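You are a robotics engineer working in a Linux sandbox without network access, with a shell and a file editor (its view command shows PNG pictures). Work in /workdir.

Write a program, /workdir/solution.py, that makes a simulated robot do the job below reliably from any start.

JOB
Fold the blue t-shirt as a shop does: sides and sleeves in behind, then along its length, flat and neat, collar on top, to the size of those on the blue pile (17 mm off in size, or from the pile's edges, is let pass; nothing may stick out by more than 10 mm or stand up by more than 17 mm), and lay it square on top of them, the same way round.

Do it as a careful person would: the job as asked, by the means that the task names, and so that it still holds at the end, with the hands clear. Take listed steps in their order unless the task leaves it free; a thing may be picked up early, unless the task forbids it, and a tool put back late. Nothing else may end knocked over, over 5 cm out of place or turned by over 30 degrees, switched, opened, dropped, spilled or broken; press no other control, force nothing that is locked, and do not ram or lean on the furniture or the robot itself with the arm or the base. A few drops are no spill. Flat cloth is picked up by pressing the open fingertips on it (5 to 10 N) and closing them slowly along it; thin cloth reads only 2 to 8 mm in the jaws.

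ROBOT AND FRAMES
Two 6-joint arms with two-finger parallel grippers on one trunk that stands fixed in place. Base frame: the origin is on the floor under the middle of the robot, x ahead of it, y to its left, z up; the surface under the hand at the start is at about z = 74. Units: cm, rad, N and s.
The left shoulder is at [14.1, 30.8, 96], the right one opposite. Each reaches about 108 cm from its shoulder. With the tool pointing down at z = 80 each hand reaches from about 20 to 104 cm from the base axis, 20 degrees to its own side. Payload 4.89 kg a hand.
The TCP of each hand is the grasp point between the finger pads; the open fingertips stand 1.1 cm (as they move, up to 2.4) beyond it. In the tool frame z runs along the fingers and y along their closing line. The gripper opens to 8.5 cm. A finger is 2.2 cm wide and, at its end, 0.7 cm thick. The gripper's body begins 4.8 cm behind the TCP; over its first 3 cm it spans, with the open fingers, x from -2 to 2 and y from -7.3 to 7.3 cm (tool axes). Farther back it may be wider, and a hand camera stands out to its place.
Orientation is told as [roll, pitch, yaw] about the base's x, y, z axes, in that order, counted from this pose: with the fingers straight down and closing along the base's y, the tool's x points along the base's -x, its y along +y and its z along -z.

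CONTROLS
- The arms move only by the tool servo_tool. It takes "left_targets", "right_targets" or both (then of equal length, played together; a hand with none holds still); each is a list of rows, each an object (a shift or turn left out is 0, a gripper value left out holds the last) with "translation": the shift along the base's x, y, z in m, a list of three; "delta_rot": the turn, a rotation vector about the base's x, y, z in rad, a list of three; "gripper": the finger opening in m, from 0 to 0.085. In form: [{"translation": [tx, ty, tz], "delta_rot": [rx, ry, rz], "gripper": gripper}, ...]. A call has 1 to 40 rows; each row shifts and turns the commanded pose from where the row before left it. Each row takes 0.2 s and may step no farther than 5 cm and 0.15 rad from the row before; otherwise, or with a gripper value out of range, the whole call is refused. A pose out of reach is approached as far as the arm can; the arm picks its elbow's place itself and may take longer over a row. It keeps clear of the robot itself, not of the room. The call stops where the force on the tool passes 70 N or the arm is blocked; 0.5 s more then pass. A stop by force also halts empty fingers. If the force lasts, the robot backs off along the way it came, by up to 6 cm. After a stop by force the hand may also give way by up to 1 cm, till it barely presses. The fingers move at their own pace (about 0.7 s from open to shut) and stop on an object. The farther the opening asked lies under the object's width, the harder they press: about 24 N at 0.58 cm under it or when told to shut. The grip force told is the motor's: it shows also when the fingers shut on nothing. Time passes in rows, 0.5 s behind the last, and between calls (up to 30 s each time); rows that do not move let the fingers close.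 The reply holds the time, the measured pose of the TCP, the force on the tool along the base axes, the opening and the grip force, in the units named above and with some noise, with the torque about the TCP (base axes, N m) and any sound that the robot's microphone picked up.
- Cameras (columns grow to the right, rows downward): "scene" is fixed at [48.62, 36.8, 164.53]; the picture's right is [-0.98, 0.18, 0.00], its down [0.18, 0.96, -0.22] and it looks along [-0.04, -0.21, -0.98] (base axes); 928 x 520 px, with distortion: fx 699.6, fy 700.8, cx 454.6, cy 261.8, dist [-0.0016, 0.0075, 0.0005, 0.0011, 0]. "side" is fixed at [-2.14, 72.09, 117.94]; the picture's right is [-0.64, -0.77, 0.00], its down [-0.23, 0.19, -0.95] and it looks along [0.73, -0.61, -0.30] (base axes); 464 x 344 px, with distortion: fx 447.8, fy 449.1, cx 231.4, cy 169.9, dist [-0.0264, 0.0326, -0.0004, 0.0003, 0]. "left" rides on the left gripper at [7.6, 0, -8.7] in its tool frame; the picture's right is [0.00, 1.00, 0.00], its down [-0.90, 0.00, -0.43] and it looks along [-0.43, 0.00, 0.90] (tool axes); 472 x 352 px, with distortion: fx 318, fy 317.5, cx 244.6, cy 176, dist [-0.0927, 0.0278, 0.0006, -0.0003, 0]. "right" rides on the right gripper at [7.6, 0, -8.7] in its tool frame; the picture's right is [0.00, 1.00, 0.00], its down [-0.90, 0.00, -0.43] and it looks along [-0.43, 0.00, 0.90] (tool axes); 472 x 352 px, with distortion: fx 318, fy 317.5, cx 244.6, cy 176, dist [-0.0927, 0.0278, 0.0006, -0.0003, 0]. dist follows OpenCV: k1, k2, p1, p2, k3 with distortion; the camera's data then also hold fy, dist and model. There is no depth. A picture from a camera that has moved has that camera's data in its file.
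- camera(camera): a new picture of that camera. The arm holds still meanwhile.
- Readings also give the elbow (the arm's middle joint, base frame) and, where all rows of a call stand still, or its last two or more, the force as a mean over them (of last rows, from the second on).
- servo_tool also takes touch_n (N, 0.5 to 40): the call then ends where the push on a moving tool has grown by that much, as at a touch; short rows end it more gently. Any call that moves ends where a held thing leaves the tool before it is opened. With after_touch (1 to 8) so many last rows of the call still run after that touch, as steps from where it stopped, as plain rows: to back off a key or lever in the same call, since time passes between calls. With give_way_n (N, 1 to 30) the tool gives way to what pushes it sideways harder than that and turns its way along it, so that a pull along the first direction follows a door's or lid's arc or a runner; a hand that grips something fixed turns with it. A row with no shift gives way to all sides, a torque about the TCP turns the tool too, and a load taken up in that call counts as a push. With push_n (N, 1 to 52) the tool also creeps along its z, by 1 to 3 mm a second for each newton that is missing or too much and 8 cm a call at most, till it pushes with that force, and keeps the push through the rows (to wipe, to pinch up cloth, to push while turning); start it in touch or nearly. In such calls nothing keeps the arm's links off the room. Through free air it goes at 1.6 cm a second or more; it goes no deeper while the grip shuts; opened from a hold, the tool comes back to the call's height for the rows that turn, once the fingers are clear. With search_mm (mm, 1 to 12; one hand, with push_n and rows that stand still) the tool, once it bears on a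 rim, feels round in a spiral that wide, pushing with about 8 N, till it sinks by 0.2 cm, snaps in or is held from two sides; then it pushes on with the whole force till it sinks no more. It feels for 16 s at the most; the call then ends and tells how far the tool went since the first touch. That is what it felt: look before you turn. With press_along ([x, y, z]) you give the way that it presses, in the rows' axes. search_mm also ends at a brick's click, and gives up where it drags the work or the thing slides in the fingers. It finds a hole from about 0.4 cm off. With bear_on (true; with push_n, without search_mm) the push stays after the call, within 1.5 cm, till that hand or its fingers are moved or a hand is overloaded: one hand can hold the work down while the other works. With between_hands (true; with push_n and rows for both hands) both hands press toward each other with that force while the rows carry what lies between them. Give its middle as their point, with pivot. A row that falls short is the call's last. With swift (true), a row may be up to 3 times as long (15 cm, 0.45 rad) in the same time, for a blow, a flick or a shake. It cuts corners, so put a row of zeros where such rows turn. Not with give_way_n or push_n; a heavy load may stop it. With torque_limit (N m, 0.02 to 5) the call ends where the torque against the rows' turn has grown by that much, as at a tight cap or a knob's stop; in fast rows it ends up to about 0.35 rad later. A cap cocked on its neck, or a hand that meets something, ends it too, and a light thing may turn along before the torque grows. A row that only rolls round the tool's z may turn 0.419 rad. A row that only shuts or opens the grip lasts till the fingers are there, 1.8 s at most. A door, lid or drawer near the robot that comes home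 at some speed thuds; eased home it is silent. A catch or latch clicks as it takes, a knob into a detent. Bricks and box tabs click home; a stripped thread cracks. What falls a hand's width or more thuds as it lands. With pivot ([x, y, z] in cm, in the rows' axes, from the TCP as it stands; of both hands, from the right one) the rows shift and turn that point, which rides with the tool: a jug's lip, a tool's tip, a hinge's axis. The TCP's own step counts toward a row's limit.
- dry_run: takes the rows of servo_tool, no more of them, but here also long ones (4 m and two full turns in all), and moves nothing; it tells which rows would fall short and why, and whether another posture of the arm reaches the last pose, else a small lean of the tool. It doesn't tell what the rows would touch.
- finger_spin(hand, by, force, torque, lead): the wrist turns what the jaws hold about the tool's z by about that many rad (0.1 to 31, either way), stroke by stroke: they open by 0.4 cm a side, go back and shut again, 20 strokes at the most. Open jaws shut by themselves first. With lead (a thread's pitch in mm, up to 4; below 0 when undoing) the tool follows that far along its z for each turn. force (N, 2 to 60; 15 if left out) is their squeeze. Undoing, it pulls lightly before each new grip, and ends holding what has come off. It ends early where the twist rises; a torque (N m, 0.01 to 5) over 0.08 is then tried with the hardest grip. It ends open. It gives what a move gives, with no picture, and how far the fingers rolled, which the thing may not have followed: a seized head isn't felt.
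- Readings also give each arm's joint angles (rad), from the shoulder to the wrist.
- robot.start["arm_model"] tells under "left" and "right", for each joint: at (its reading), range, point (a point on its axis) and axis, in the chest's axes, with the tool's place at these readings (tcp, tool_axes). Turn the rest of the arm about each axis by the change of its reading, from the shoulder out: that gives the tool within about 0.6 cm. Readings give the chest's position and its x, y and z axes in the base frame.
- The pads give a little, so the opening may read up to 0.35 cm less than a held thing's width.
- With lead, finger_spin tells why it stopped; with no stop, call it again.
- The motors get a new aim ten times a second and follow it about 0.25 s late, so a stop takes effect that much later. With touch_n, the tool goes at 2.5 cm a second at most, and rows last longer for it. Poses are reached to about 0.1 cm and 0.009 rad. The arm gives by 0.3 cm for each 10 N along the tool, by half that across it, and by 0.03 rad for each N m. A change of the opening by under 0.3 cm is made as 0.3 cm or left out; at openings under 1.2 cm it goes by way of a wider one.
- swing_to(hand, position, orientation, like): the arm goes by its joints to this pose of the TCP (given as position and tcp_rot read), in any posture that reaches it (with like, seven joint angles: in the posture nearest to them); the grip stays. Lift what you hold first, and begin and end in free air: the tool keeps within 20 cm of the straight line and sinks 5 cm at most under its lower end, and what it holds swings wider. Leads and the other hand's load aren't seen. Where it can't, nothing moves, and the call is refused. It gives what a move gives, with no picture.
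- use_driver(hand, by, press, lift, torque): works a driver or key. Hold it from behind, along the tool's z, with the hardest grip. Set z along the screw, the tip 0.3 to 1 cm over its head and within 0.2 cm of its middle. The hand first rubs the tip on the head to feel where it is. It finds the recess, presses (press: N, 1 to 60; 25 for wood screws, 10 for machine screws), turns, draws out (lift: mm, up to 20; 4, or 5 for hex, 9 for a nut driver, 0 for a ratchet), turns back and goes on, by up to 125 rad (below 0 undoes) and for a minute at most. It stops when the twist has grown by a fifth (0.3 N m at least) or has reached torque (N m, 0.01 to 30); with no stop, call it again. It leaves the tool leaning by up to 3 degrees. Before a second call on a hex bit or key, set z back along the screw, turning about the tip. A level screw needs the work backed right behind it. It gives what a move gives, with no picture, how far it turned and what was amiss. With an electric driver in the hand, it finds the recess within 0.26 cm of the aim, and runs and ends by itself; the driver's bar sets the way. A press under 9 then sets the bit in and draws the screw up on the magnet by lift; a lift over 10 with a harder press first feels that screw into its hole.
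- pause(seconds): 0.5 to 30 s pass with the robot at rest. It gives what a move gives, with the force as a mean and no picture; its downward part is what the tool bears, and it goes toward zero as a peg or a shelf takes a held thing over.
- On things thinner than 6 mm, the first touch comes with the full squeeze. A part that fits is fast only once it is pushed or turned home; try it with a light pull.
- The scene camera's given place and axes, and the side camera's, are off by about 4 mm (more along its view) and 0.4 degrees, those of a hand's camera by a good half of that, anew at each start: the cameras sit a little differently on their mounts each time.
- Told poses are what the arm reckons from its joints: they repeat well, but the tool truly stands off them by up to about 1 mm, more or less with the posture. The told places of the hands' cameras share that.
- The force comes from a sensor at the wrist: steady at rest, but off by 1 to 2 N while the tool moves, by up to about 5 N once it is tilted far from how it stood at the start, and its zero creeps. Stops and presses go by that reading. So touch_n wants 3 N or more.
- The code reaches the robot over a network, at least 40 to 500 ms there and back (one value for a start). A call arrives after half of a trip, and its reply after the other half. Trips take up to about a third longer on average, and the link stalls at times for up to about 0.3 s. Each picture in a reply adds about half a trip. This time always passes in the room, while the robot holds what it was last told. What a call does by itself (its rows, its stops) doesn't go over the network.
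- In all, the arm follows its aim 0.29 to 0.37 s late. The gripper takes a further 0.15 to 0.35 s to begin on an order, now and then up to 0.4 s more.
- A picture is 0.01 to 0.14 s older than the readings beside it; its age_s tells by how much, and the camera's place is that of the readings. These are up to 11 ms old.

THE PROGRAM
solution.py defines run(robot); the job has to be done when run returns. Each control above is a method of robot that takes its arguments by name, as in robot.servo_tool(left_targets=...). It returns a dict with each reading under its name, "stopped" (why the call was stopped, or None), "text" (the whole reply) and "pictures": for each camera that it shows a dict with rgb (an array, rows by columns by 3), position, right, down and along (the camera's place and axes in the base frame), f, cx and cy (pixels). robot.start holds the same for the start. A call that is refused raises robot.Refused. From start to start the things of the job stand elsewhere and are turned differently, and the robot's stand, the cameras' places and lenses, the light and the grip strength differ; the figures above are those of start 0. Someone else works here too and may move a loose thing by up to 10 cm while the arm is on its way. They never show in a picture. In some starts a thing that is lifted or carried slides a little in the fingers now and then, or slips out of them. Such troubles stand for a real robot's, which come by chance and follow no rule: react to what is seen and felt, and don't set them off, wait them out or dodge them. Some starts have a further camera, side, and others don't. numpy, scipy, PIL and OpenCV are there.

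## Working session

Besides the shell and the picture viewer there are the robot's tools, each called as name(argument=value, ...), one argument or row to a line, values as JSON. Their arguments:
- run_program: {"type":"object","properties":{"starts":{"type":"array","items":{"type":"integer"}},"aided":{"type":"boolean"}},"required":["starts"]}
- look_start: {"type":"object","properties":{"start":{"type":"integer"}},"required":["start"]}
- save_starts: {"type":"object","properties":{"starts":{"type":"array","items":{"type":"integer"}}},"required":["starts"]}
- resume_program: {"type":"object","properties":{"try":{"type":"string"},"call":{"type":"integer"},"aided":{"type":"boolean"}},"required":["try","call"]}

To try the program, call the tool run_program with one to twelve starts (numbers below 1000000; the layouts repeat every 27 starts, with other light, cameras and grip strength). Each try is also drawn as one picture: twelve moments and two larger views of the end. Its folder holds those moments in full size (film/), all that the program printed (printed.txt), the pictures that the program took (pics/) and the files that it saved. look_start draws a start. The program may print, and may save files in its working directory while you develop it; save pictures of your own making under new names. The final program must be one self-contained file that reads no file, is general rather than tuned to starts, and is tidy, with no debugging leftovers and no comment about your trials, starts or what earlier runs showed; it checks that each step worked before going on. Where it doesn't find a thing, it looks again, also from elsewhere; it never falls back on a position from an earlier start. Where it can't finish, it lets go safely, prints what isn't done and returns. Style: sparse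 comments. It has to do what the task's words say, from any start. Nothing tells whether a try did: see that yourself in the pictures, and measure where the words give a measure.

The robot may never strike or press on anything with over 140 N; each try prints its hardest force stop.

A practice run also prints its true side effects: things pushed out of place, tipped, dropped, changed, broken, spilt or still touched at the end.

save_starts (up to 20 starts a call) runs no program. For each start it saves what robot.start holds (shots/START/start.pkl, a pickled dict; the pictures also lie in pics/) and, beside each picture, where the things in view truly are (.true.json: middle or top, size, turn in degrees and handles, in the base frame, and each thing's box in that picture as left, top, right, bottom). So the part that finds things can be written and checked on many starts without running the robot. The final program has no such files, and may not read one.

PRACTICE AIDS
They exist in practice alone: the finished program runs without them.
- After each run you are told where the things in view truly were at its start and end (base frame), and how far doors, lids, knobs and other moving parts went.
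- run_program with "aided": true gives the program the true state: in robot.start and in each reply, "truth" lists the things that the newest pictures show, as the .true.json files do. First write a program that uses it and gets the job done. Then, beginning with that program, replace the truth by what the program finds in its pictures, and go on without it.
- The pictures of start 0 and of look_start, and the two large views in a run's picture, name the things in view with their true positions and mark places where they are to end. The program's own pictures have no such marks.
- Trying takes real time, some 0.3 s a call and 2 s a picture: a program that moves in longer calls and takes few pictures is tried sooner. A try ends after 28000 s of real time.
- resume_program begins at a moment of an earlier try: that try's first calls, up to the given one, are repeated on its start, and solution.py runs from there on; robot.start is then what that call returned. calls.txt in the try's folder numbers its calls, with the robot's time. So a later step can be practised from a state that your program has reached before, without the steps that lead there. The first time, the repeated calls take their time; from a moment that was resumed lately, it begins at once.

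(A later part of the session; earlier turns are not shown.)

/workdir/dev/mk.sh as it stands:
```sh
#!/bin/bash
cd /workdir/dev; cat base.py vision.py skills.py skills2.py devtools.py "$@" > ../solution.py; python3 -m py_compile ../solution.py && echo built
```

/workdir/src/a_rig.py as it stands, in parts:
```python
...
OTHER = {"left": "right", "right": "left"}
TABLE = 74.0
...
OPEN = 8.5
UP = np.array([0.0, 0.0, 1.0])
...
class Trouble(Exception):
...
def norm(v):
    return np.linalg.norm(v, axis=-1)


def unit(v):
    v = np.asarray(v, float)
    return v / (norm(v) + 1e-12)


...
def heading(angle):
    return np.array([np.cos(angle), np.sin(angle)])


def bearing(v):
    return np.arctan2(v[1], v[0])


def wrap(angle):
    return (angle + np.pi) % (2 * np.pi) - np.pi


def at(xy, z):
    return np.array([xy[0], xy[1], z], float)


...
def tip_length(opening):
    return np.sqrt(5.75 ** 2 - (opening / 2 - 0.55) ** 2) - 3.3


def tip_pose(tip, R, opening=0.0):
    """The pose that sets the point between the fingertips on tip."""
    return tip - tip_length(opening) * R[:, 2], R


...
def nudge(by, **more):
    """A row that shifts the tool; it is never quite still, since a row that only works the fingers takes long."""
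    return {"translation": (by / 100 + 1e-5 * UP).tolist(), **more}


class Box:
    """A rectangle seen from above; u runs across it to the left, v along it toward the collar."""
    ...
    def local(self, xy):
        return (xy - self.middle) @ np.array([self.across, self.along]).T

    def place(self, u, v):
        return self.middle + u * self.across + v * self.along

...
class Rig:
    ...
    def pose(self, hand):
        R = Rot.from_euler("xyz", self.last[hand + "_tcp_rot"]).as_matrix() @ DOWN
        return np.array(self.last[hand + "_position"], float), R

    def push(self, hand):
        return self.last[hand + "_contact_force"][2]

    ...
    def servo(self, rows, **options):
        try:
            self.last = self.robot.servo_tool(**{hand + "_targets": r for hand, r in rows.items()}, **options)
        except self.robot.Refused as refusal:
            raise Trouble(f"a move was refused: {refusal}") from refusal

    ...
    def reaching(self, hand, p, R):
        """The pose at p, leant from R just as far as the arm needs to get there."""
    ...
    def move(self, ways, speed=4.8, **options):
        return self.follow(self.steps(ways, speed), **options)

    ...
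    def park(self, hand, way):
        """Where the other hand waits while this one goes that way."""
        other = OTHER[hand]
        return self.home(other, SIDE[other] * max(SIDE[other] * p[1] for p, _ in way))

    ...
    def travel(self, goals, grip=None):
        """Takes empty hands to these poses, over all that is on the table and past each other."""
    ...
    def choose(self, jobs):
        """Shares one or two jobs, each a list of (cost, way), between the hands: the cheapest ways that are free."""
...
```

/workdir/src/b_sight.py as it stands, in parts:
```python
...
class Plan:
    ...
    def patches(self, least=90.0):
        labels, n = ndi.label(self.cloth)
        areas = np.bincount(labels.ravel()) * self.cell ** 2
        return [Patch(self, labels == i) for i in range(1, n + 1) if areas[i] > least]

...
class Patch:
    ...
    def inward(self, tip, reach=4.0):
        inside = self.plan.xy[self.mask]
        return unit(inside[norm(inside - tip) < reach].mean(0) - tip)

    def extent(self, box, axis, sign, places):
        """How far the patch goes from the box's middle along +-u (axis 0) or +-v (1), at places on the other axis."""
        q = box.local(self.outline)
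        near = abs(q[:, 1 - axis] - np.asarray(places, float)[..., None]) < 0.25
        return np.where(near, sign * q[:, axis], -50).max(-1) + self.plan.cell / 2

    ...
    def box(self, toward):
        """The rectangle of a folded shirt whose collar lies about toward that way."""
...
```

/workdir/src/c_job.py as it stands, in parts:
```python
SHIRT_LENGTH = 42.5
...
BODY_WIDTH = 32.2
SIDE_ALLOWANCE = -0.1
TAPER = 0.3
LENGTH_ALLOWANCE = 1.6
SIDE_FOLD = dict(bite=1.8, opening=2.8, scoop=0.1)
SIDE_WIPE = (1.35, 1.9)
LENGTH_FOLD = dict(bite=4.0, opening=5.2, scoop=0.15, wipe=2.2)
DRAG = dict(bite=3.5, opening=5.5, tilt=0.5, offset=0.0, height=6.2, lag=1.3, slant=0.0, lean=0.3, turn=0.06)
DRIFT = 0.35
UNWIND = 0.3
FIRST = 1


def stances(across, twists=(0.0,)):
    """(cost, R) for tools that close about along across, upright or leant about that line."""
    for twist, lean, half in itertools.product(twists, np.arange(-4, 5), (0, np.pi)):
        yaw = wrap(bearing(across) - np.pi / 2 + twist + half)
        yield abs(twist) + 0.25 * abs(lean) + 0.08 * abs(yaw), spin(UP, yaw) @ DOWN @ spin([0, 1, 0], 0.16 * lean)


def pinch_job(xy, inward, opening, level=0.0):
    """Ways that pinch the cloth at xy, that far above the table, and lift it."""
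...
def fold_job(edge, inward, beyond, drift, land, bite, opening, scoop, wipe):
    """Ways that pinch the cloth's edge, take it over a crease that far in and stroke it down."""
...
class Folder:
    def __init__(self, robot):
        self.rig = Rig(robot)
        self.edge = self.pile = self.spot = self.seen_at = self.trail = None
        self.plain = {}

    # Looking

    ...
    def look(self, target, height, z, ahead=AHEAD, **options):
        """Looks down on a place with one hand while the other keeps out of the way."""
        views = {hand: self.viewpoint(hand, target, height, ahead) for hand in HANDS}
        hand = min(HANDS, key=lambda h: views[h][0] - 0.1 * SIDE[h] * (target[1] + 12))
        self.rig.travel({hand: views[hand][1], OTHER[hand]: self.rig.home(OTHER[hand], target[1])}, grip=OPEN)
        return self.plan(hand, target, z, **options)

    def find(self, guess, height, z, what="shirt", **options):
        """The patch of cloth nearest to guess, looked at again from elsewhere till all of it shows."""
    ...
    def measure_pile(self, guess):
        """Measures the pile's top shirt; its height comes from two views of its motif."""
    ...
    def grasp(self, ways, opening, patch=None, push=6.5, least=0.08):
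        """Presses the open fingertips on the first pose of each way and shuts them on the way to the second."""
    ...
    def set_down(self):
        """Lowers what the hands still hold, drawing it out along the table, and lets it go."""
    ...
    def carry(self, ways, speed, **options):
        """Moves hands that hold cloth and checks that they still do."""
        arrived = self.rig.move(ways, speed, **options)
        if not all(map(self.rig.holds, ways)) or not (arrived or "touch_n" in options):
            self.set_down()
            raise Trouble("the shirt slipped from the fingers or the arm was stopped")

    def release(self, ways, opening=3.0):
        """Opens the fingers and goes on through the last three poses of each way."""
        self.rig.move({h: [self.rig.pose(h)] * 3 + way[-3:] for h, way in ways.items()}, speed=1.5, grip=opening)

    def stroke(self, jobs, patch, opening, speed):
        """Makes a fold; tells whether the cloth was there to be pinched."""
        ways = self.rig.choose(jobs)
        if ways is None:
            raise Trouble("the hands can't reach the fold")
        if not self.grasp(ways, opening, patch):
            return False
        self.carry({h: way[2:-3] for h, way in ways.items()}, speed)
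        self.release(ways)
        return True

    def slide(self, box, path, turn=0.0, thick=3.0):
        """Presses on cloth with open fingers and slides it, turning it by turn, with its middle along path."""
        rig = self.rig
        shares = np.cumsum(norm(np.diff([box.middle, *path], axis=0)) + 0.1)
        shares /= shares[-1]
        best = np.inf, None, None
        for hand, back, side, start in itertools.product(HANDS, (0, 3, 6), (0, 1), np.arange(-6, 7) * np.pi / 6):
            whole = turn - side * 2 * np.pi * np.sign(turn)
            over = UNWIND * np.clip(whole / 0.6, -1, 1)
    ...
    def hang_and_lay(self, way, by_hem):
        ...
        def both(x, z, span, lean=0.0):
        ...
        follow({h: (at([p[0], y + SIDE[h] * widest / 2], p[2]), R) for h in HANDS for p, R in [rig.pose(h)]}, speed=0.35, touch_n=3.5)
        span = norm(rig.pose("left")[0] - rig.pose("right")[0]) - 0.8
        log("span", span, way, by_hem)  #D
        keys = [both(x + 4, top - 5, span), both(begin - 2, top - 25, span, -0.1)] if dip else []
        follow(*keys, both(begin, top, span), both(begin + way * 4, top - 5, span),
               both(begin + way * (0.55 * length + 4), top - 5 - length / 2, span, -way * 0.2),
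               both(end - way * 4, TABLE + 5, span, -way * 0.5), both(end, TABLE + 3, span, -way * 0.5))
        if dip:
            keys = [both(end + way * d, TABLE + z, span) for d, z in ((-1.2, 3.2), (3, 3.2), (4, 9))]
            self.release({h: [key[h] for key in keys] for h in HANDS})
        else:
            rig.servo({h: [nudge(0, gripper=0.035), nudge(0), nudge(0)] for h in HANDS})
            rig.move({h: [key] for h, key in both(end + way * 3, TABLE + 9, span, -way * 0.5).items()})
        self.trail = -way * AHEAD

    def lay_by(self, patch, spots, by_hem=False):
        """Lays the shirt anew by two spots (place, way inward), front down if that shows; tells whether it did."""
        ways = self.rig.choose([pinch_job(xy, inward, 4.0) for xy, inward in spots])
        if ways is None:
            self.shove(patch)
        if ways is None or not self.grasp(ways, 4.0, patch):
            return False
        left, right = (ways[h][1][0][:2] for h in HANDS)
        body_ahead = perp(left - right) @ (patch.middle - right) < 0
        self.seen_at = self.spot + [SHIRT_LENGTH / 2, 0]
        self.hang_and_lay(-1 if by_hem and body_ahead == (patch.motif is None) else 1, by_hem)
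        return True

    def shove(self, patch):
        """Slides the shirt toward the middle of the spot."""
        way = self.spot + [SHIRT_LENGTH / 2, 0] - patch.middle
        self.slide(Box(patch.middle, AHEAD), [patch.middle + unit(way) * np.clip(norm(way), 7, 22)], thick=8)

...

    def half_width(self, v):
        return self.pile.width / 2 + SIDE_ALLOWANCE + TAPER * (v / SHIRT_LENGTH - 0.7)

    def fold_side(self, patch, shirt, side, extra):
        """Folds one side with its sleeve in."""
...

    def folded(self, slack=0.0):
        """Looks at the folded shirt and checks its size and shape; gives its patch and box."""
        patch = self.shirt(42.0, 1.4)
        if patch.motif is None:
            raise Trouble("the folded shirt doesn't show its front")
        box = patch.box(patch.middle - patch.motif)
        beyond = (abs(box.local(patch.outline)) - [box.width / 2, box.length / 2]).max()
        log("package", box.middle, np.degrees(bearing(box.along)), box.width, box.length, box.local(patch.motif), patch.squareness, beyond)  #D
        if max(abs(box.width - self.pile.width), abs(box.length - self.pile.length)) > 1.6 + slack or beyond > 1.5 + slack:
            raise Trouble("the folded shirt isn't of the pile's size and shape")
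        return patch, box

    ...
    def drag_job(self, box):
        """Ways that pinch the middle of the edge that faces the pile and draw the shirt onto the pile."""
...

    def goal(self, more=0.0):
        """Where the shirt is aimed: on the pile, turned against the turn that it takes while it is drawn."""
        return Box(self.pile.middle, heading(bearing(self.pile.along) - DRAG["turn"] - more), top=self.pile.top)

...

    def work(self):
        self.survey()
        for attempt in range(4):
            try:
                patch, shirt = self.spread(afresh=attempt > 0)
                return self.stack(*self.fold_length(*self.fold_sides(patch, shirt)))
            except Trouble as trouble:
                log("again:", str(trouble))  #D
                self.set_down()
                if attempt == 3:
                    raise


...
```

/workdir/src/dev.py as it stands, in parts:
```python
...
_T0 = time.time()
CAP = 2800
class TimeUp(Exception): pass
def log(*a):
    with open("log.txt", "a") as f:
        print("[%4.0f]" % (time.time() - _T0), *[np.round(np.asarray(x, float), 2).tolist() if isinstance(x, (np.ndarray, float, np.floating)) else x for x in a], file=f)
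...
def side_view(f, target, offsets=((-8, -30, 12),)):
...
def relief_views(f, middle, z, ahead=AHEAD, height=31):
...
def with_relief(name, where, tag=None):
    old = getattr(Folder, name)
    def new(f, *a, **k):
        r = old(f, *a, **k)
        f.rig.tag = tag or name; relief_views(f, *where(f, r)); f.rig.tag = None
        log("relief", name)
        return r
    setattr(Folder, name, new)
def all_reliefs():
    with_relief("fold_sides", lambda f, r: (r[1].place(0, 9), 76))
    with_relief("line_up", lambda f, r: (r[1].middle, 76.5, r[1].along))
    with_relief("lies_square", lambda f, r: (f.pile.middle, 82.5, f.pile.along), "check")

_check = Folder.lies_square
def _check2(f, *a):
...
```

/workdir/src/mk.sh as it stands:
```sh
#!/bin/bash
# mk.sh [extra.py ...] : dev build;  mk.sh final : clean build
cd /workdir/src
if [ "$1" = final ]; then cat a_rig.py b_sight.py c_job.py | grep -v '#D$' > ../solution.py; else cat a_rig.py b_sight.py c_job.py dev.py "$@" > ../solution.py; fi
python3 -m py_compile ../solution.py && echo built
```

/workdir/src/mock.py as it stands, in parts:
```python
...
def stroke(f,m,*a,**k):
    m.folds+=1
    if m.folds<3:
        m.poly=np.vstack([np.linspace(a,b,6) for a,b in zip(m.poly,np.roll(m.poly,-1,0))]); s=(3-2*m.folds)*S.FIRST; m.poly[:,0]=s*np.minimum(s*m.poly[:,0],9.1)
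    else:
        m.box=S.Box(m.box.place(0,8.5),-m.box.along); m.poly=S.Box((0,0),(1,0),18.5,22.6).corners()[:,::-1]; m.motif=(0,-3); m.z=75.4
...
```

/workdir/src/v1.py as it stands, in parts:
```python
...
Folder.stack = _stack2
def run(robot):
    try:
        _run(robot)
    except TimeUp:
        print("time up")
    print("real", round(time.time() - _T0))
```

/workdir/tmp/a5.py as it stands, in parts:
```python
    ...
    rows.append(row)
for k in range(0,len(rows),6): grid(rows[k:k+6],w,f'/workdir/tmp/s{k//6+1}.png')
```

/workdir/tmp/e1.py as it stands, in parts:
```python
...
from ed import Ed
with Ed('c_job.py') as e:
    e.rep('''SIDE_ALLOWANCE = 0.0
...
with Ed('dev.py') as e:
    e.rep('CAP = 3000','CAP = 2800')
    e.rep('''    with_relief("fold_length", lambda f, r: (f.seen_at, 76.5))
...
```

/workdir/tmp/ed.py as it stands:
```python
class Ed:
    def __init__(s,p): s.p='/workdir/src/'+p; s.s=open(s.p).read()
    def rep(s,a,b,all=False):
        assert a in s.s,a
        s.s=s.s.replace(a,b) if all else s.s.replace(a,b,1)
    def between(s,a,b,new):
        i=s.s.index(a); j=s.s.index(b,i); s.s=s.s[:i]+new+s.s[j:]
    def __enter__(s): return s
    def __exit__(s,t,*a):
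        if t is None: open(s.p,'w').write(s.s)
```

```bash
cd /workdir; cat > tmp/e20.py <<'EOF'
import sys; sys.path.insert(0,'/workdir/tmp')
from ed import Ed
with Ed('c_job.py') as e:
    e.rep("SIDE_ALLOWANCE = -0.1\nTAPER = 0.3\n","SIDE_ALLOWANCE = -0.55\n")
    e.rep("offset=0.0, height=6.2, lag=1.3, slant=0.0, lean=0.3, turn=0.06)","offset=0.2, height=6.2, lag=1.6, lean=0.3, turn=0.13)")
    e.rep("FIRST = 1\n","")
    e.rep("        if dip:\n            keys = [both(end + way * d","        if by_hem:\n            keys = [both(end + way * d")
    e.between("    def stroke(self, jobs","    def slide(",'''    def stroke(self, ways, patch, opening, speed):
        """Makes a fold; tells whether the cloth was there to be pinched."""
        if not self.grasp(ways, opening, patch):
            return False
        self.carry({h: way[2:-3] for h, way in ways.items()}, speed)
        self.release(ways)
        return True

''')
    e.between("        ways = self.rig.choose([pinch_job(xy, inward, 4.0) for xy","        left, right = (ways",'''        deeper = 0.9 * (self.misses % 4)
        ways = self.rig.choose([pinch_job(xy + deeper * inward, inward, 4.0) for xy, inward in spots])
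        if ways is None:
            self.shove(patch)
            return False
        if not self.grasp(ways, 4.0, patch):
            self.misses += 1
            return False
        self.misses = 0
''')
    e.rep("        self.plain = {}\n","        self.plain = {}\n        self.misses = 0\n")
    e.between("    def half_width(","    def folded(",'''    def fold_side(self, patch, shirt, side, creases, wipe):
        """Folds one side with its sleeve in, over a crease that far from the middle at the hem and at the sleeve."""
        sleeve = np.arange(33, 36.1, 0.5)
        rows = np.array([2.0, sleeve[patch.extent(shirt, 0, side, sleeve).argmax()] - 1.4])

        def other_edges():
            return np.append(patch.extent(shirt, 0, -side, rows), patch.extent(shirt, 1, -1, -side * 5))

        for attempt in range(5):
            beyond = patch.extent(shirt, 0, side, rows) - creases
            log("beyond", side, beyond)  #D
            if beyond.max() < 3:
                return patch
            grip = dict(bite=1.8 + 0.4 * attempt, opening=2.8 + 0.7 * attempt, scoop=0.1, wipe=wipe, land=1.3)
            ways = self.rig.choose([
                fold_job(shirt.place(side * (crease + b), v), -side * shirt.across, b, way * DRIFT * shirt.along, **grip)
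                for v, crease, b, way in zip(rows, creases, beyond, (-1, 1)) if b >= 3])
            if ways is None:
                raise Trouble("the hands can't reach the shirt's side")
            before = other_edges()
            self.stroke(ways, patch, grip["opening"], 3.0)
            self.seen_at = shirt.place(0, SHIRT_LENGTH / 2)
            patch = self.shirt(58.0)
            log("kept", other_edges() - before)  #D
            if abs(other_edges() - before).max() > 2.5:
                raise Trouble("the shirt didn't stay in its place while it was folded")
        raise Trouble("a side of the shirt could not be folded in")

    def fold_sides(self, patch, shirt):
        """Folds the left side in, then the right one parallel to it; gives the patch and box of the strip."""
        half = self.pile.width / 2 + SIDE_ALLOWANCE
        patch = self.fold_side(patch, shirt, 1, half + np.array([0.0, 0.5]), wipe=1.35)
        rows = np.linspace(0.07, 0.82, 30) * SHIRT_LENGTH
        slope, shift = np.polyfit(rows, patch.extent(shirt, 0, 1, rows) - self.pile.width / 2 + 0.2, 1)
        log("first crease", slope, shift)  #D
        shirt = Box(shirt.place(shift, 0), shirt.along + slope * shirt.across)
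        patch = self.fold_side(patch, shirt, -1, half - np.array([0.2, 0.2]), wipe=1.9)
        return patch, patch.box(shirt.along)

    def fold_length(self, patch, strip):
        """Folds the collar's half over the hem's."""
        for _ in range(5):
            log("strip", strip.middle, np.degrees(bearing(strip.along)), strip.width, strip.length)  #D
            crease = strip.length / 2 - self.pile.length - LENGTH_ALLOWANCE
            jobs = []
            for side in (1, -1):
                u = side * (min(patch.extent(strip, 0, side, strip.length / 2 - 6), strip.width / 2) - 1.8)
                v = patch.extent(strip, 1, 1, u)
                jobs.append(fold_job(strip.place(u, v), -strip.along, v - crease, side * DRIFT * strip.across, **LENGTH_FOLD))
            ways = self.rig.choose(jobs)
            if ways is None:
                self.shove(patch)
            elif self.stroke(ways, patch, LENGTH_FOLD["opening"], 4.0):
                self.seen_at = strip.place(0, crease - self.pile.length / 2)
                return self.folded()
            patch = self.shirt(58.0)
            strip = patch.box(strip.along)
        raise Trouble("the shirt could not be folded along its length")

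''')
    e.rep("SIDE_FOLD = dict(bite=1.8, opening=2.8, scoop=0.1)\nSIDE_WIPE = (1.35, 1.9)\n","")
    e.rep("scoop=0.15, wipe=2.2)","scoop=0.15, wipe=2.2, land=2.2)")
EOF
grep -n "first" src/c_job.py | head
```

```text
197:        """Sets the open fingertips on the first pose of each way; gives the rows that bring the push to that force.
211:        """Presses the open fingertips on the first pose of each way and shuts them on the way to the second."""
444:        slope, first = FIRST * np.polyfit(rows, patch.extent(shirt, 0, FIRST, rows) - self.half_width(rows) + SIDE_ALLOWANCE + 0.2, 1)
445:        log("first crease", slope, first)  #D
446:        shirt = Box(shirt.place(first, 0), shirt.along + slope * shirt.across)
525:            first = np.sign(angle) * max(abs(angle) - np.arccos(min(reach / np.hypot(u, v), 1)), 0)
526:            path = [pile.place(-reach * np.cos(a), reach * np.sin(a)) for a in np.linspace(first, 0, 1 + int(abs(first) / 0.2 + 0.8))]
```

```bash
cd /workdir; sed -i 's|patch.extent(shirt, 0, 1, rows) - self.pile.width / 2 + 0.2, 1)|patch.extent(shirt, 0, 1, rows) - half + 0.1, 1)|' tmp/e20.py; cat >> tmp/e20.py <<'EOF'
    e.between("    def goal(self","    def work(",'''    def goal(self):
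        """Where the shirt is aimed: on the pile, turned against the turn that it takes while it is drawn."""
        return Box(self.pile.middle, heading(bearing(self.pile.along) - DRAG["turn"]), top=self.pile.top)

    def stage(self, box):
        """How far to the right of the pile's middle the shirt must lie for a hand to draw it onto the pile."""
        goal = self.goal()
        for reach in (self.pile.width + box.width) / 2 + np.arange(7, 14, 0.5):
            places = [Box(goal.place(d - reach, 0), goal.along, box.width, box.length) for d in (-0.8, 0.8)]
            if all(self.rig.choose([self.drag_job(place)]) for place in places):
                return reach
        raise Trouble("there is no room to draw the shirt onto the pile")

    def line_up(self, patch, box):
        """Turns the folded shirt the pile's way round and slides it beside the pile; gives its patch, box and the way on."""
        for _ in range(6):
            goal, reach = self.goal(), self.stage(box)
            u, v = goal.local(box.middle)
            turn = wrap(bearing(goal.along) - bearing(box.along))
            log("off stage", u + reach, v, turn, reach)  #D
            if abs(v) < 1.2 and abs(turn) < 0.05 and abs(u + reach) < 3:
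                ways = self.rig.choose([self.drag_job(box)])
                if ways:
                    return patch, box, ways
            angle = np.arctan2(v, -u)
            first = np.sign(angle) * max(abs(angle) - np.arccos(min(reach / np.hypot(u, v), 1)), 0)
            path = [goal.place(-reach * np.cos(a), reach * np.sin(a)) for a in np.linspace(first, 0, 1 + int(abs(first) / 0.2 + 0.8))]
            there = path[0] - box.middle
            if abs(turn) > 0.6:
                path, there = [], unit(there) * np.clip(norm(there) - 5, 0, 16)
            self.slide(box, [*np.linspace(box.middle, box.middle + there, 6)[1:], *path[1:]], turn)
            if path:
                self.measure_pile(goal.middle)
            patch, box = self.folded(0.6)
        raise Trouble("the folded shirt could not be lined up with the pile")

    def smooth(self, box, u, v, by):
        """Presses lightly on the folded shirt that lies on box, at that place, and strokes it by that much."""
        rig = self.rig
        ways = rig.choose([[(cost, [tip_pose(at(box.place(u, v), box.top + z), R, OPEN) for z in (5.2, 1.3)])
                            for cost, R in stances(box.along)]])
        for hand, way in (ways or {}).items():
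            rig.travel({hand: way[0], OTHER[hand]: rig.park(hand, way)}, grip=OPEN)
            rig.move({hand: way[1:]}, speed=0.3, touch_n=3)
            log("touch at", rig.pose(hand)[0][2] - tip_length(OPEN) - box.top, rig.push(hand))  #D
            rig.servo({hand: [nudge(at(by, 0) / 3)] * 3 + [nudge(UP), nudge(4 * UP)]})

    def pat(self, side, beyond=0.0, depth=1.0):
        """Pats one side of the shirt flush with the pile, at its fold and at its shoulder."""
        rig, pile = self.rig, self.pile
        out, on = at(side * pile.across, 0), at(pile.along, 0)
        flush = at(pile.place(side * (pile.width / 2 + 1.4 - beyond), -4.5), pile.top)
        tips = [flush + d * out + v * on + z * UP for d, v, z in ((4, 0, 5.5), (0, 0, 2), (0, 7.7, 2), (4, 7.7, 2))]
        ways = rig.choose([[(cost, [tip_pose(tip, R, OPEN) for tip in tips])
                            for cost, R in stances(pile.along) if R[2, 2] < -0.99]])
        log("pat", side, beyond, depth, bool(ways))  #D
        for hand, way in (ways or {}).items():
            rig.travel({hand: way[0], OTHER[hand]: rig.park(hand, way)}, grip=OPEN)
            pat = [d * out for d in (-2, -1.2, -0.8, 0, 0, 4)]
            steps = [-(5.5 + depth) / 2 * UP] * 2 + [0 * UP] + pat + [3.85 * on] * 2 + [0 * UP] + pat + [4 * UP] * 2
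            rig.servo({hand: [nudge(step) for step in steps]})

    def neaten(self, motif):
        pile = self.pile
        self.smooth(pile, 5.5, -3.2, 1.3 * pile.across)
        self.smooth(pile, -6.2, -4.0, -1.0 * pile.across)
        self.pat(1)
        self.pat(-1)

    def stack(self, patch, box):
        """Draws the folded shirt onto the pile by a pinch through both its halves and neatens it there."""
        for least in (0.55, 0.5, 0.45, 0.3):
            patch, box, ways = self.line_up(patch, box)
            if self.grasp(ways, DRAG["opening"], patch, push=5.0, least=least):
                break
            patch, box = self.folded(1.0)
            self.smooth(box, 5.5, -3.0, 1.2 * box.across)
            patch, box = self.folded(0.6)
        else:
            raise Trouble("the folded shirt could not be pinched")
        try:
            self.carry({h: way[2:-3] for h, way in ways.items()}, 2.5)
            self.release(ways, 3.5)
            motif = box.local(patch.motif)
            if self.overhang(motif) > 3.2:
                raise Trouble("the shirt didn't land on the pile")
            self.neaten(motif)
            if self.overhang(motif) > 2.4:
                raise Trouble("the shirt doesn't lie square on the pile")
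        except Trouble:
            self.take_off()
            raise

    def overhang(self, motif):
        """How far the shirt, whose motif lay at that place of its box, is off the pile's edges."""
        pile = self.pile
        patch = self.find(pile.middle, pile.top - TABLE + 36, pile.top + 1.6, hide_pile=False, ahead=pile.along)
        beyond = (abs(pile.local(patch.outline)) - [pile.width / 2, pile.length / 2]).max()
        box = patch.box(pile.along)  #D
        log("on pile", pile.local(box.middle), np.degrees(wrap(bearing(box.along) - bearing(pile.along))), box.width, box.length, patch.motif is not None and pile.local(patch.motif) - motif, beyond, pile.local(patch.outline).min(0), pile.local(patch.outline).max(0))  #D
        return np.inf if patch.motif is None else max(beyond, *abs(pile.local(patch.motif) - motif))

    def take_off(self):
        """Draws the shirt off the pile to the free part of the table."""
        pile = self.pile
        for attempt in range(3):
            beside = [p for p in self.look(pile.place(-14, 0), 54.0, TABLE + 1).patches(40) if norm(p.middle - pile.middle) < 38]
            if beside:
                patch = max(beside, key=lambda p: p.area)
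                tip = patch.outline[norm(patch.outline - pile.middle).argmax()]
                job = pinch_job(tip + (2 + attempt) * patch.inward(tip), patch.inward(tip), 5.0)
            else:
                job = pinch_job(pile.place(4 + attempt - pile.width / 2, 0), pile.across, 5.0, pile.top - TABLE + 0.6)
            ways = self.rig.choose([job])
            log("take off", bool(beside), bool(ways))  #D
            if ways and self.grasp(ways, 5.0):
                (hand, way), = ways.items()
                self.seen_at = pile.middle + 55 * unit(self.spot + [12, -15] - pile.middle)
                self.carry({hand: [way[2], self.rig.reaching(hand, at(self.seen_at, pile.top + 8), way[2][1])]}, 3.5)
                self.set_down()
                return self.measure_pile(pile.middle)
        raise Trouble("the shirt lies askew on the pile and can't be taken off")

''')
with Ed('dev.py') as e:
    e.rep('    with_relief("lies_square", lambda f, r: (f.pile.middle, 82.5, f.pile.along), "check")\n','')
    e.s=e.s[:e.s.index("_check = Folder.lies_square")]+'''def side_views(f):
    f.rig.tag = "side"
    pile = f.pile
    for u, v in ((-30, -4), (-22, 24), (-4, -28)):
        side_view(f, at(pile.middle, pile.top), offsets=[at(u * pile.across + v * pile.along, z) for z in (13, 17, 22)])
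    f.rig.tag = None
'''
    e.rep("CAP = 2800","CAP = 3000")
with Ed('mock.py') as e:
    e.rep("s=(3-2*m.folds)*S.FIRST","s=(3-2*m.folds)"); e.rep("s*m.poly[:,0],9.1)","s*m.poly[:,0],8.7)")
with Ed('v1.py') as e:
    e.between("A = {};","def run(",'''P = {"DRAG.lean": 0.15, "DRAG.turn": 0.085}; Q = {}
X = {"ORDER": "X"}; Y = {"ORDER": "Y"}; OFF = {"TEST": "off"}; SLIP = {"TEST": "slip"}
TEST = None
VARIANTS = {15: {**P, **X}, 0: {**P, **Y}, 1: {**P, **X, **OFF}, 3: {**P, **Y}, 7: {**P, **X}, 10: {**Q, **X, **SLIP},
            12: {**Q, **X}, 14: {**Q, **Y}, 17: {**Q, **X}, 20: {**Q, **Y}, 21: {**Q, **Y}}
def _neaten(f, motif):
    pile = f.pile
    def see(tag="smooth"):
        if tag == "smooth": f.overhang(motif)
        f.rig.tag = tag; relief_views(f, pile.middle, 82.5, pile.along); f.rig.tag = None
    def strokes():
        f.smooth(pile, 5.5, -3.2, 1.3 * pile.across); f.smooth(pile, -6.2, -4.0, -1.0 * pile.across); see()
    def pats(*a):
        f.pat(1, *a); f.pat(-1, *a); see()
    see("check")
    for step in (strokes, pats) if ORDER == "X" else (pats, strokes): step()
    pats(0.6, -0.4)
    side_views(f)
    if TEST == "off": raise Trouble("test")
Folder.neaten = _neaten
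_carry = Folder.carry
def _carry2(f, ways, speed, **o):
    if TEST == "slip" and len(ways) == 1 and speed == 2.5 and not getattr(f, "slipped", 0):
        f.slipped = 1
        (h, way), = ways.items()
        f.rig.move({h: way[:3]}, speed); f.rig.servo({h: [nudge(0, gripper=0.03), nudge(0), nudge(0), nudge(UP, gripper=0.0)]})
        f.set_down()
        raise Trouble("test slip")
    _carry(f, ways, speed, **o)
Folder.carry = _carry2
''')
EOF
python3 tmp/e20.py && src/mk.sh v1.py && cd src && (python3 mock.py 15 0 1 3 7 2 > ../tmp/m1.txt 2>&1 & python3 mock.py 12 14 17 20 21 5 10 > ../tmp/m2.txt 2>&1; wait; cat ../tmp/m1.txt ../tmp/m2.txt | cut -c1-400; grep -h "pat \|take off" ../tmp/mock/{15,0,1,3,7,2,12,14,17,20,21,5,10}/log.txt | cut -c8- | sort | uniq -c)
```

```text
built
layout 15
real 8
15 t=318 calls 179 cpu 8 clear 4.5 slides 2 ('', 140, 5, -100.0, [('l', [39.0, 33.0, 80.0], [-0.0, 0.0, -1.0], '')]) ('', 142, 5, -100.0, [('l', [37.0, 11.0, 80.0], [-0.0, 0.0, -1.0], '')]) ('', 157, 5, -100.0, [('l', [39.0, 32.0, 82.0], [-0.0, 0.0, -1.0], '')]) ('', 159, 5, -100.0, [('l', [37.0, 12.0, 82.0], [-0.0, 0.0, -1.0], '')])
layout 0
real 16
0 t=316 calls 177 cpu 8 clear 1.1 slides 2 ('', 117, 5, -100.0, [('l', [46.0, 88.0, 80.0], [-0.0, -0.0, -1.0], '')]) ('', 119, 5, -100.0, [('l', [48.0, 67.0, 80.0], [-0.0, -0.0, -1.0], '')]) ('', 153, 5, -100.0, [('l', [46.0, 88.0, 82.0], [-0.0, -0.0, -1.0], '')]) ('', 155, 5, -100.0, [('l', [48.0, 67.0, 82.0], [-0.0, -0.0, -1.0], '')])
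layout 1
Not done: the shirt is not to be seen
real 27
1 t=344 calls 199 cpu 11 clear 1.1 slides 2 ('', 132, 5, -100.0, [('l', [69.0, 79.0, 80.0], [-0.0, 0.0, -1.0], '')]) ('', 134, 5, -100.0, [('l', [68.0, 58.0, 80.0], [-0.0, 0.0, -1.0], '')]) ('', 147, 5, -100.0, [('l', [69.0, 79.0, 82.0], [-0.0, 0.0, -1.0], '')]) ('', 149, 5, -100.0, [('l', [68.0, 58.0, 82.0], [-0.0, 0.0, -1.0], '')])
layout 3
Not done: the shirt is not to be seen
real 39
3 t=354 calls 211 cpu 12 clear 1.4 slides 2 ('', 119, 5, -100.0, [('l', [58.0, 78.0, 80.0], [-0.0, 0.0, -1.0], '')]) ('', 121, 5, -100.0, [('l', [48.0, 58.0, 80.0], [-0.0, 0.0, -1.0], '')]) ('', 155, 5, -100.0, [('l', [58.0, 77.0, 82.0], [-0.0, 0.0, -1.0], '')]) ('', 157, 5, -100.0, [('l', [49.0, 59.0, 82.0], [-0.0, 0.0, -1.0], '')])
layout 7
Not done: the shirt is not to be seen
real 49
7 t=355 calls 209 cpu 10 clear 1.1 slides 2 ('', 136, 5, -100.0, [('l', [46.0, 93.0, 80.0], [-0.0, -0.0, -1.0], '')]) ('', 138, 5, -100.0, [('l', [53.0, 73.0, 80.0], [-0.0, -0.0, -1.0], '')]) ('', 153, 5, -100.0, [('l', [46.0, 93.0, 82.0], [-0.0, -0.0, -1.0], '')]) ('', 155, 5, -100.0, [('l', [53.0, 73.0, 82.0], [-0.0, -0.0, -1.0], '')])
layout 21
Not done: the shirt is not to be seen
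real 60
2 t=350 calls 214 cpu 11 clear 4.1 slides 2 ('', 130, 5, -100.0, [('l', [86.0, 50.0, 80.0], [-0.0, -0.0, -1.0], '')]) ('', 164, 5, -100.0, [('l', [86.0, 50.0, 82.0], [-0.0, -0.0, -1.0], '')])
layout 12
real 8
12 t=314 calls 179 cpu 7 clear 1.3 slides 2 ('', 138, 5, -100.0, [('l', [58.0, 77.0, 80.0], [-0.0, 0.0, -1.0], '')]) ('', 140, 5, -100.0, [('l', [50.0, 57.0, 80.0], [-0.0, 0.0, -1.0], '')]) ('', 155, 5, -100.0, [('l', [58.0, 77.0, 82.0], [-0.0, 0.0, -1.0], '')]) ('', 157, 5, -100.0, [('l', [50.0, 58.0, 82.0], [-0.0, 0.0, -1.0], '')])
layout 14
real 16
14 t=312 calls 177 cpu 9 clear 1.3 slides 2 ('', 119, 5, -100.0, [('l', [44.0, 83.0, 80.0], [-0.0, -0.0, -1.0], '')]) ('', 121, 5, -100.0, [('l', [53.0, 64.0, 80.0], [-0.0, -0.0, -1.0], '')]) ('', 155, 5, -100.0, [('l', [44.0, 83.0, 82.0], [-0.0, -0.0, -1.0], '')]) ('', 157, 5, -100.0, [('l', [53.0, 64.0, 82.0], [-0.0, -0.0, -1.0], '')])
layout 17
real 26
17 t=317 calls 179 cpu 10 clear 1.7 slides 2 ('', 138, 5, -100.0, [('l', [52.0, 47.0, 80.0], [-0.0, -0.0, -1.0], '')]) ('', 140, 5, -100.0, [('l', [55.0, 25.0, 80.0], [-0.0, -0.0, -1.0], '')]) ('', 155, 5, -100.0, [('l', [52.0, 46.0, 82.0], [-0.0, -0.0, -1.0], '')]) ('', 157, 5, -100.0, [('l', [55.0, 26.0, 82.0], [-0.0, -0.0, -1.0], '')])
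layout 20
real 36
20 t=316 calls 177 cpu 10 clear 1.2 slides 2 ('', 117, 5, -100.0, [('l', [46.0, 92.0, 80.0], [-0.0, 0.0, -1.0], '')]) ('', 119, 5, -100.0, [('l', [44.0, 70.0, 80.0], [-0.0, 0.0, -1.0], '')]) ('', 153, 5, -100.0, [('l', [46.0, 91.0, 82.0], [-0.0, 0.0, -1.0], '')]) ('', 155, 5, -100.0, [('l', [44.0, 71.0, 82.0], [-0.0, 0.0, -1.0], '')])
layout 21
real 46
21 t=310 calls 177 cpu 9 clear 2.5 slides 2 ('', 119, 5, -100.0, [('l', [56.0, 47.0, 80.0], [-0.0, -0.0, -1.0], '')]) ('', 121, 5, -100.0, [('l', [64.0, 26.0, 80.0], [-0.0, -0.0, -1.0], '')]) ('', 155, 5, -100.0, [('l', [56.0, 46.0, 82.0], [-0.0, -0.0, -1.0], '')]) ('', 157, 5, -100.0, [('l', [64.0, 27.0, 82.0], [-0.0, -0.0, -1.0], '')])
layout 14
real 55
5 t=319 calls 180 cpu 9 clear 1.2 slides 2 ('', 120, 5, -100.0, [('l', [51.0, 86.0, 80.0], [-0.0, -0.0, -1.0], '')]) ('', 122, 5, -100.0, [('l', [54.0, 65.0, 80.0], [-0.0, -0.0, -1.0], '')]) ('', 156, 5, -100.0, [('l', [51.0, 85.0, 82.0], [-0.0, -0.0, -1.0], '')]) ('', 158, 5, -100.0, [('l', [54.0, 65.0, 82.0], [-0.0, -0.0, -1.0], '')])
layout 10
real 68
10 t=527 calls 287 cpu 13 clear 1.1 slides 4 ('', 246, 5, -100.0, [('l', [58.0, 85.0, 80.0], [-0.0, 0.0, -1.0], '')]) ('', 248, 5, -100.0, [('l', [59.0, 64.0, 80.0], [-0.0, 0.0, -1.0], '')]) ('', 263, 5, -100.0, [('l', [58.0, 85.0, 82.0], [-0.0, 0.0, -1.0], '')]) ('', 265, 5, -100.0, [('l', [59.0, 64.0, 82.0], [-0.0, 0.0, -1.0], '')])
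      1 pat -1 0.0 1.0 False
     12 pat -1 0.0 1.0 True
      1 pat -1 0.6 -0.4 False
     12 pat -1 0.6 -0.4 True
     13 pat 1 0.0 1.0 True
     13 pat 1 0.6 -0.4 True
      4 take off False True
      1 take off True True
```

run_program(
  starts=[113,123,108,109,111,115,118,120,122,125,128,129],
  aided=true,
)

```text
start 113: the program ran to its end; ended at 462 s after 211 calls; force stops 0; side effects: none; picture: runs/020_start113/film.png
truly, at the start (base frame, cm): blue t-shirt middle [62.6, 40.3, 76.6], its own corners (two of the hem, then the upper outer ends) [[64.4, 40.0, 74.1], [60.1, 45.1, 74.1], [57.4, 48.3, 74.5], [70.3, 34.2, 74.1]], the middle of its top edge [60.6, 51.7, 74.1], 24% lying open; folded blue t-shirt middle [70.0, 69.5, 79.2], turned -72.0 degrees; folded blue t-shirt middle [70.6, 69.0, 77.1], turned -71.0 degrees; folded blue t-shirt middle [71.0, 69.9, 75.0], turned -74.0 degrees
truly, at the end (base frame, cm): blue t-shirt middle [65.5, 0.3, 74.5], its own corners (two of the hem, then the upper outer ends) [[73.7, 21.2, 74.2], [45.9, 17.7, 74.1], [45.0, -16.7, 74.5], [87.0, -1.1, 74.1]], the middle of its top edge [70.5, -18.0, 74.2], 91% lying open
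layout 1
time up
real 3027

start 123: the program ran to its end; ended at 322 s after 179 calls; force stops 0; side effects: none; picture: runs/020_start123/film.png
truly, at the start (base frame, cm): blue t-shirt middle [49.5, -19.5, 76.6], its own corners (two of the hem, then the upper outer ends) [[51.4, -19.5, 74.1], [46.1, -15.4, 74.1], [42.7, -12.8, 74.5], [58.3, -23.9, 74.1]], the middle of its top edge [45.2, -8.8, 74.1], 24% lying open; folded blue t-shirt middle [42.2, 21.7, 79.2], turned -96.0 degrees; folded blue t-shirt middle [42.4, 20.6, 77.1], turned -95.0 degrees; folded blue t-shirt middle [43.0, 21.0, 75.0], turned -97.0 degrees
truly, at the end (base frame, cm): blue t-shirt middle [41.7, 21.9, 81.5], its own corners (two of the hem, then the upper outer ends) [[48.7, 22.9, 81.0], [47.1, 17.6, 81.3], [45.9, 26.8, 82.0], [47.3, 25.1, 81.1]], the middle of its top edge [51.3, 22.1, 80.4], 28% lying open; folded blue t-shirt middle [42.2, 22.0, 79.2], turned -97.0 degrees; folded blue t-shirt middle [42.4, 20.6, 77.1], turned -95.0 degrees
layout 15
real 2038

start 108: the program ran to its end; ended at 337 s after 183 calls; force stops 0; side effects: none; picture: runs/020_start108/film.png
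truly, at the start (base frame, cm): blue t-shirt middle [62.8, 36.5, 76.6], its own corners (two of the hem, then the upper outer ends) [[64.7, 36.4, 74.1], [59.7, 40.8, 74.1], [56.5, 43.6, 74.5], [71.4, 31.5, 74.1]], the middle of its top edge [59.2, 47.4, 74.1], 24% lying open; folded blue t-shirt middle [51.5, 77.9, 79.2], turned -85.0 degrees; folded blue t-shirt middle [52.2, 77.7, 77.1], turned -84.0 degrees; folded blue t-shirt middle [52.7, 78.1, 75.0], turned -86.0 degrees
truly, at the end (base frame, cm): blue t-shirt middle [50.9, 77.5, 81.4], its own corners (two of the hem, then the upper outer ends) [[58.9, 81.4, 81.0], [59.6, 75.5, 80.5], [54.2, 82.5, 82.6], [52.7, 82.2, 81.4]], the middle of its top edge [62.4, 79.4, 80.4], 28% lying open
layout 0
real 2212

start 109: the program ran to its end; ended at 442 s after 205 calls; force stops 0; side effects: kids tee is still touched; picture: runs/020_start109/film.png
truly, at the start (base frame, cm): blue t-shirt middle [69.2, 39.2, 76.6], its own corners (two of the hem, then the upper outer ends) [[71.1, 39.4, 74.1], [65.6, 43.2, 74.1], [62.1, 45.5, 74.5], [78.3, 35.4, 74.1]], the middle of its top edge [64.3, 49.7, 74.1], 24% lying open; folded blue t-shirt middle [73.0, 68.3, 79.2], turned -91.0 degrees; folded blue t-shirt middle [73.6, 67.6, 77.1], turned -89.0 degrees; folded blue t-shirt middle [73.9, 68.0, 75.0], turned -92.0 degrees
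truly, at the end (base frame, cm): blue t-shirt middle [80.3, -2.0, 74.8], its own corners (two of the hem, then the upper outer ends) [[90.3, 21.7, 74.2], [68.3, 10.2, 75.4], [74.2, -21.7, 74.3], [66.9, 1.1, 74.1]], the middle of its top edge [83.2, -17.6, 74.2], 54% lying open
layout 1
time up
real 3033

start 111: the program ran to its end; ended at 327 s after 183 calls; force stops 0; side effects: none; picture: runs/020_start111/film.png
truly, at the start (base frame, cm): blue t-shirt middle [54.9, 31.4, 76.6], its own corners (two of the hem, then the upper outer ends) [[56.8, 31.0, 74.1], [52.6, 36.2, 74.1], [49.9, 39.5, 74.5], [62.5, 25.1, 74.1]], the middle of its top edge [53.3, 42.8, 74.1], 24% lying open; folded blue t-shirt middle [57.2, 65.9, 79.2], turned -116.0 degrees; folded blue t-shirt middle [57.0, 65.5, 77.1], turned -114.0 degrees; folded blue t-shirt middle [57.7, 65.9, 75.0], turned -117.0 degrees
truly, at the end (base frame, cm): blue t-shirt middle [56.4, 66.5, 81.4], its own corners (two of the hem, then the upper outer ends) [[63.8, 65.5, 81.0], [60.6, 59.8, 81.1], [62.6, 67.3, 83.0], [61.5, 67.0, 81.3]], the middle of its top edge [67.0, 60.7, 80.7], 29% lying open; folded blue t-shirt middle [57.2, 66.2, 79.2], turned -116.0 degrees; folded blue t-shirt middle [57.0, 65.5, 77.1], turned -114.0 degrees; folded blue t-shirt middle [57.7, 65.9, 75.0], turned -117.0 degrees
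layout 3
real 2235

start 115: the program ran to its end; ended at 333 s after 177 calls; force stops 0; side effects: none; picture: runs/020_start115/film.png
truly, at the start (base frame, cm): blue t-shirt middle [62.0, 38.8, 76.6], its own corners (two of the hem, then the upper outer ends) [[63.7, 38.0, 74.1], [60.8, 44.1, 74.1], [59.0, 47.9, 74.5], [67.9, 30.9, 74.1]], the middle of its top edge [63.0, 50.3, 74.1], 24% lying open; folded blue t-shirt middle [53.6, 84.5, 79.2], turned -72.0 degrees; folded blue t-shirt middle [54.2, 84.0, 77.1], turned -71.0 degrees; folded blue t-shirt middle [54.6, 84.9, 75.0], turned -74.0 degrees
truly, at the end (base frame, cm): blue t-shirt middle [52.4, 84.7, 81.5], its own corners (two of the hem, then the upper outer ends) [[59.0, 89.9, 81.3], [60.9, 83.8, 80.9], [60.6, 81.3, 81.8], [51.9, 93.5, 80.8]], the middle of its top edge [63.1, 88.6, 80.4], 29% lying open
layout 7
real 2196

start 118: the program ran to its end; ended at 432 s after 164 calls; force stops 0; side effects: kids tee is still touched; picture: runs/020_start118/film.png
truly, at the start (base frame, cm): blue t-shirt middle [55.8, 33.8, 76.6], its own corners (two of the hem, then the upper outer ends) [[57.2, 32.5, 74.1], [56.3, 39.2, 74.1], [55.7, 43.3, 74.5], [59.0, 24.5, 74.1]], the middle of its top edge [60.3, 44.4, 74.1], 24% lying open; folded blue t-shirt middle [63.0, 74.4, 79.2], turned -89.0 degrees; folded blue t-shirt middle [63.6, 73.8, 77.1], turned -88.0 degrees; folded blue t-shirt middle [63.9, 74.3, 75.0], turned -91.0 degrees
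truly, at the end (base frame, cm): blue t-shirt middle [57.9, 22.9, 75.2], its own corners (two of the hem, then the upper outer ends) [[61.5, 30.0, 74.9], [64.3, 24.1, 74.5], [60.7, 27.8, 76.8], [58.6, 31.3, 75.0]], the middle of its top edge [67.3, 29.3, 75.8], 27% lying open
layout 10
time up
real 3055

start 120: the program ran to its end; ended at 300 s after 177 calls; force stops 0; side effects: none; picture: runs/020_start120/film.png
truly, at the start (base frame, cm): blue t-shirt middle [53.9, 32.3, 76.6], its own corners (two of the hem, then the upper outer ends) [[55.8, 32.5, 74.1], [50.3, 36.3, 74.1], [46.9, 38.7, 74.5], [63.0, 28.3, 74.1]], the middle of its top edge [49.2, 42.8, 74.1], 24% lying open; folded blue t-shirt middle [58.5, 65.7, 79.2], turned -112.0 degrees; folded blue t-shirt middle [58.5, 65.0, 77.1], turned -111.0 degrees; folded blue t-shirt middle [59.2, 65.6, 75.0], turned -113.0 degrees
truly, at the end (base frame, cm): blue t-shirt middle [58.2, 66.5, 81.5], its own corners (two of the hem, then the upper outer ends) [[66.3, 64.1, 81.8], [63.6, 59.4, 81.2], [61.6, 66.5, 81.4], [64.1, 72.9, 81.3]], the middle of its top edge [69.2, 63.2, 80.4], 29% lying open; folded blue t-shirt middle [59.0, 66.4, 79.2], turned -114.0 degrees; folded blue t-shirt middle [58.5, 65.0, 77.1], turned -111.0 degrees; folded blue t-shirt middle [59.2, 65.5, 75.0], turned -113.0 degrees
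layout 12
real 2086

start 122: the program ran to its end; ended at 377 s after 181 calls; force stops 0; side effects: none; picture: runs/020_start122/film.png
truly, at the start (base frame, cm): blue t-shirt middle [50.1, 33.4, 76.6], its own corners (two of the hem, then the upper outer ends) [[51.7, 32.3, 74.1], [49.8, 38.7, 74.1], [48.5, 42.7, 74.5], [54.7, 24.6, 74.1]], the middle of its top edge [52.9, 44.5, 74.1], 24% lying open; folded blue t-shirt middle [52.3, 75.3, 79.2], turned -64.0 degrees; folded blue t-shirt middle [52.9, 74.4, 77.1], turned -63.0 degrees; folded blue t-shirt middle [53.1, 75.2, 75.0], turned -66.0 degrees
truly, at the end (base frame, cm): blue t-shirt middle [51.7, 75.4, 81.5], its own corners (two of the hem, then the upper outer ends) [[58.3, 81.1, 80.9], [60.9, 75.7, 80.7], [57.0, 69.9, 81.1], [55.0, 75.8, 81.3]], the middle of its top edge [61.4, 81.1, 80.4], 28% lying open; folded blue t-shirt middle [52.2, 75.5, 79.2], turned -65.0 degrees
layout 14
real 2228

start 125: the program ran to its end; ended at 349 s after 183 calls; force stops 0; side effects: none; picture: runs/020_start125/film.png
truly, at the start (base frame, cm): blue t-shirt middle [62.7, -6.5, 76.6], its own corners (two of the hem, then the upper outer ends) [[64.2, -7.6, 74.1], [62.5, -1.2, 74.1], [61.3, 2.9, 74.5], [67.1, -15.4, 74.1]], the middle of its top edge [65.7, 4.6, 74.1], 24% lying open; folded blue t-shirt middle [58.0, 36.3, 79.2], turned -84.0 degrees; folded blue t-shirt middle [58.7, 36.2, 77.1], turned -83.0 degrees; folded blue t-shirt middle [59.2, 36.7, 75.0], turned -86.0 degrees
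truly, at the end (base frame, cm): blue t-shirt middle [57.5, 37.1, 81.5], its own corners (two of the hem, then the upper outer ends) [[65.5, 41.2, 80.6], [65.2, 34.4, 81.0], [61.4, 42.9, 82.8], [57.3, 44.8, 81.2]], the middle of its top edge [67.0, 38.0, 80.5], 27% lying open; folded blue t-shirt middle [58.0, 36.6, 79.2], turned -86.0 degrees; folded blue t-shirt middle [58.7, 36.2, 77.1], turned -83.0 degrees; folded blue t-shirt middle [59.2, 36.6, 75.0], turned -86.0 degrees
layout 17
real 2194

start 128: the program ran to its end; ended at 350 s after 179 calls; force stops 0; side effects: none; picture: runs/020_start128/film.png
truly, at the start (base frame, cm): blue t-shirt middle [64.3, 33.9, 76.6], its own corners (two of the hem, then the upper outer ends) [[66.0, 33.3, 74.1], [62.5, 39.0, 74.1], [60.3, 42.5, 74.5], [71.0, 26.7, 74.1]], the middle of its top edge [64.0, 45.4, 74.1], 24% lying open; folded blue t-shirt middle [49.5, 80.9, 79.2], turned -94.0 degrees; folded blue t-shirt middle [49.8, 80.0, 77.1], turned -92.0 degrees
truly, at the end (base frame, cm): blue t-shirt middle [49.4, 80.9, 81.4], its own corners (two of the hem, then the upper outer ends) [[57.2, 83.0, 80.9], [57.9, 76.8, 81.0], [52.6, 80.0, 80.7], [54.9, 87.6, 81.2]], the middle of its top edge [60.5, 79.3, 80.4], 29% lying open
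layout 20
real 2186

start 129: the program ran to its end; ended at 375 s after 159 calls; force stops 0; side effects: kids tee is still touched; picture: runs/020_start129/film.png
truly, at the start (base frame, cm): blue t-shirt middle [58.4, -2.3, 76.6], its own corners (two of the hem, then the upper outer ends) [[60.3, -2.7, 74.1], [56.1, 2.5, 74.1], [53.5, 5.8, 74.5], [66.0, -8.7, 74.1]], the middle of its top edge [56.8, 9.1, 74.1], 24% lying open; folded blue t-shirt middle [64.2, 38.0, 79.2], turned -69.0 degrees; folded blue t-shirt middle [64.8, 37.2, 77.1], turned -67.0 degrees; folded blue t-shirt middle [65.1, 38.1, 75.0], turned -70.0 degrees
truly, at the end (base frame, cm): blue t-shirt middle [60.0, -3.7, 74.4], its own corners (two of the hem, then the upper outer ends) [[80.6, -20.4, 74.2], [59.2, -19.0, 74.1], [50.0, -2.6, 74.1], [79.6, 13.3, 74.4]], the middle of its top edge [53.4, 14.9, 74.7], 85% lying open; folded blue t-shirt middle [64.8, 37.2, 77.1], turned -67.0 degrees; folded blue t-shirt middle [64.2, 38.0, 79.2], turned -69.0 degrees; folded blue t-shirt middle [65.1, 38.1, 75.0], turned -70.0 degrees
layout 21
time up
real 3050
```

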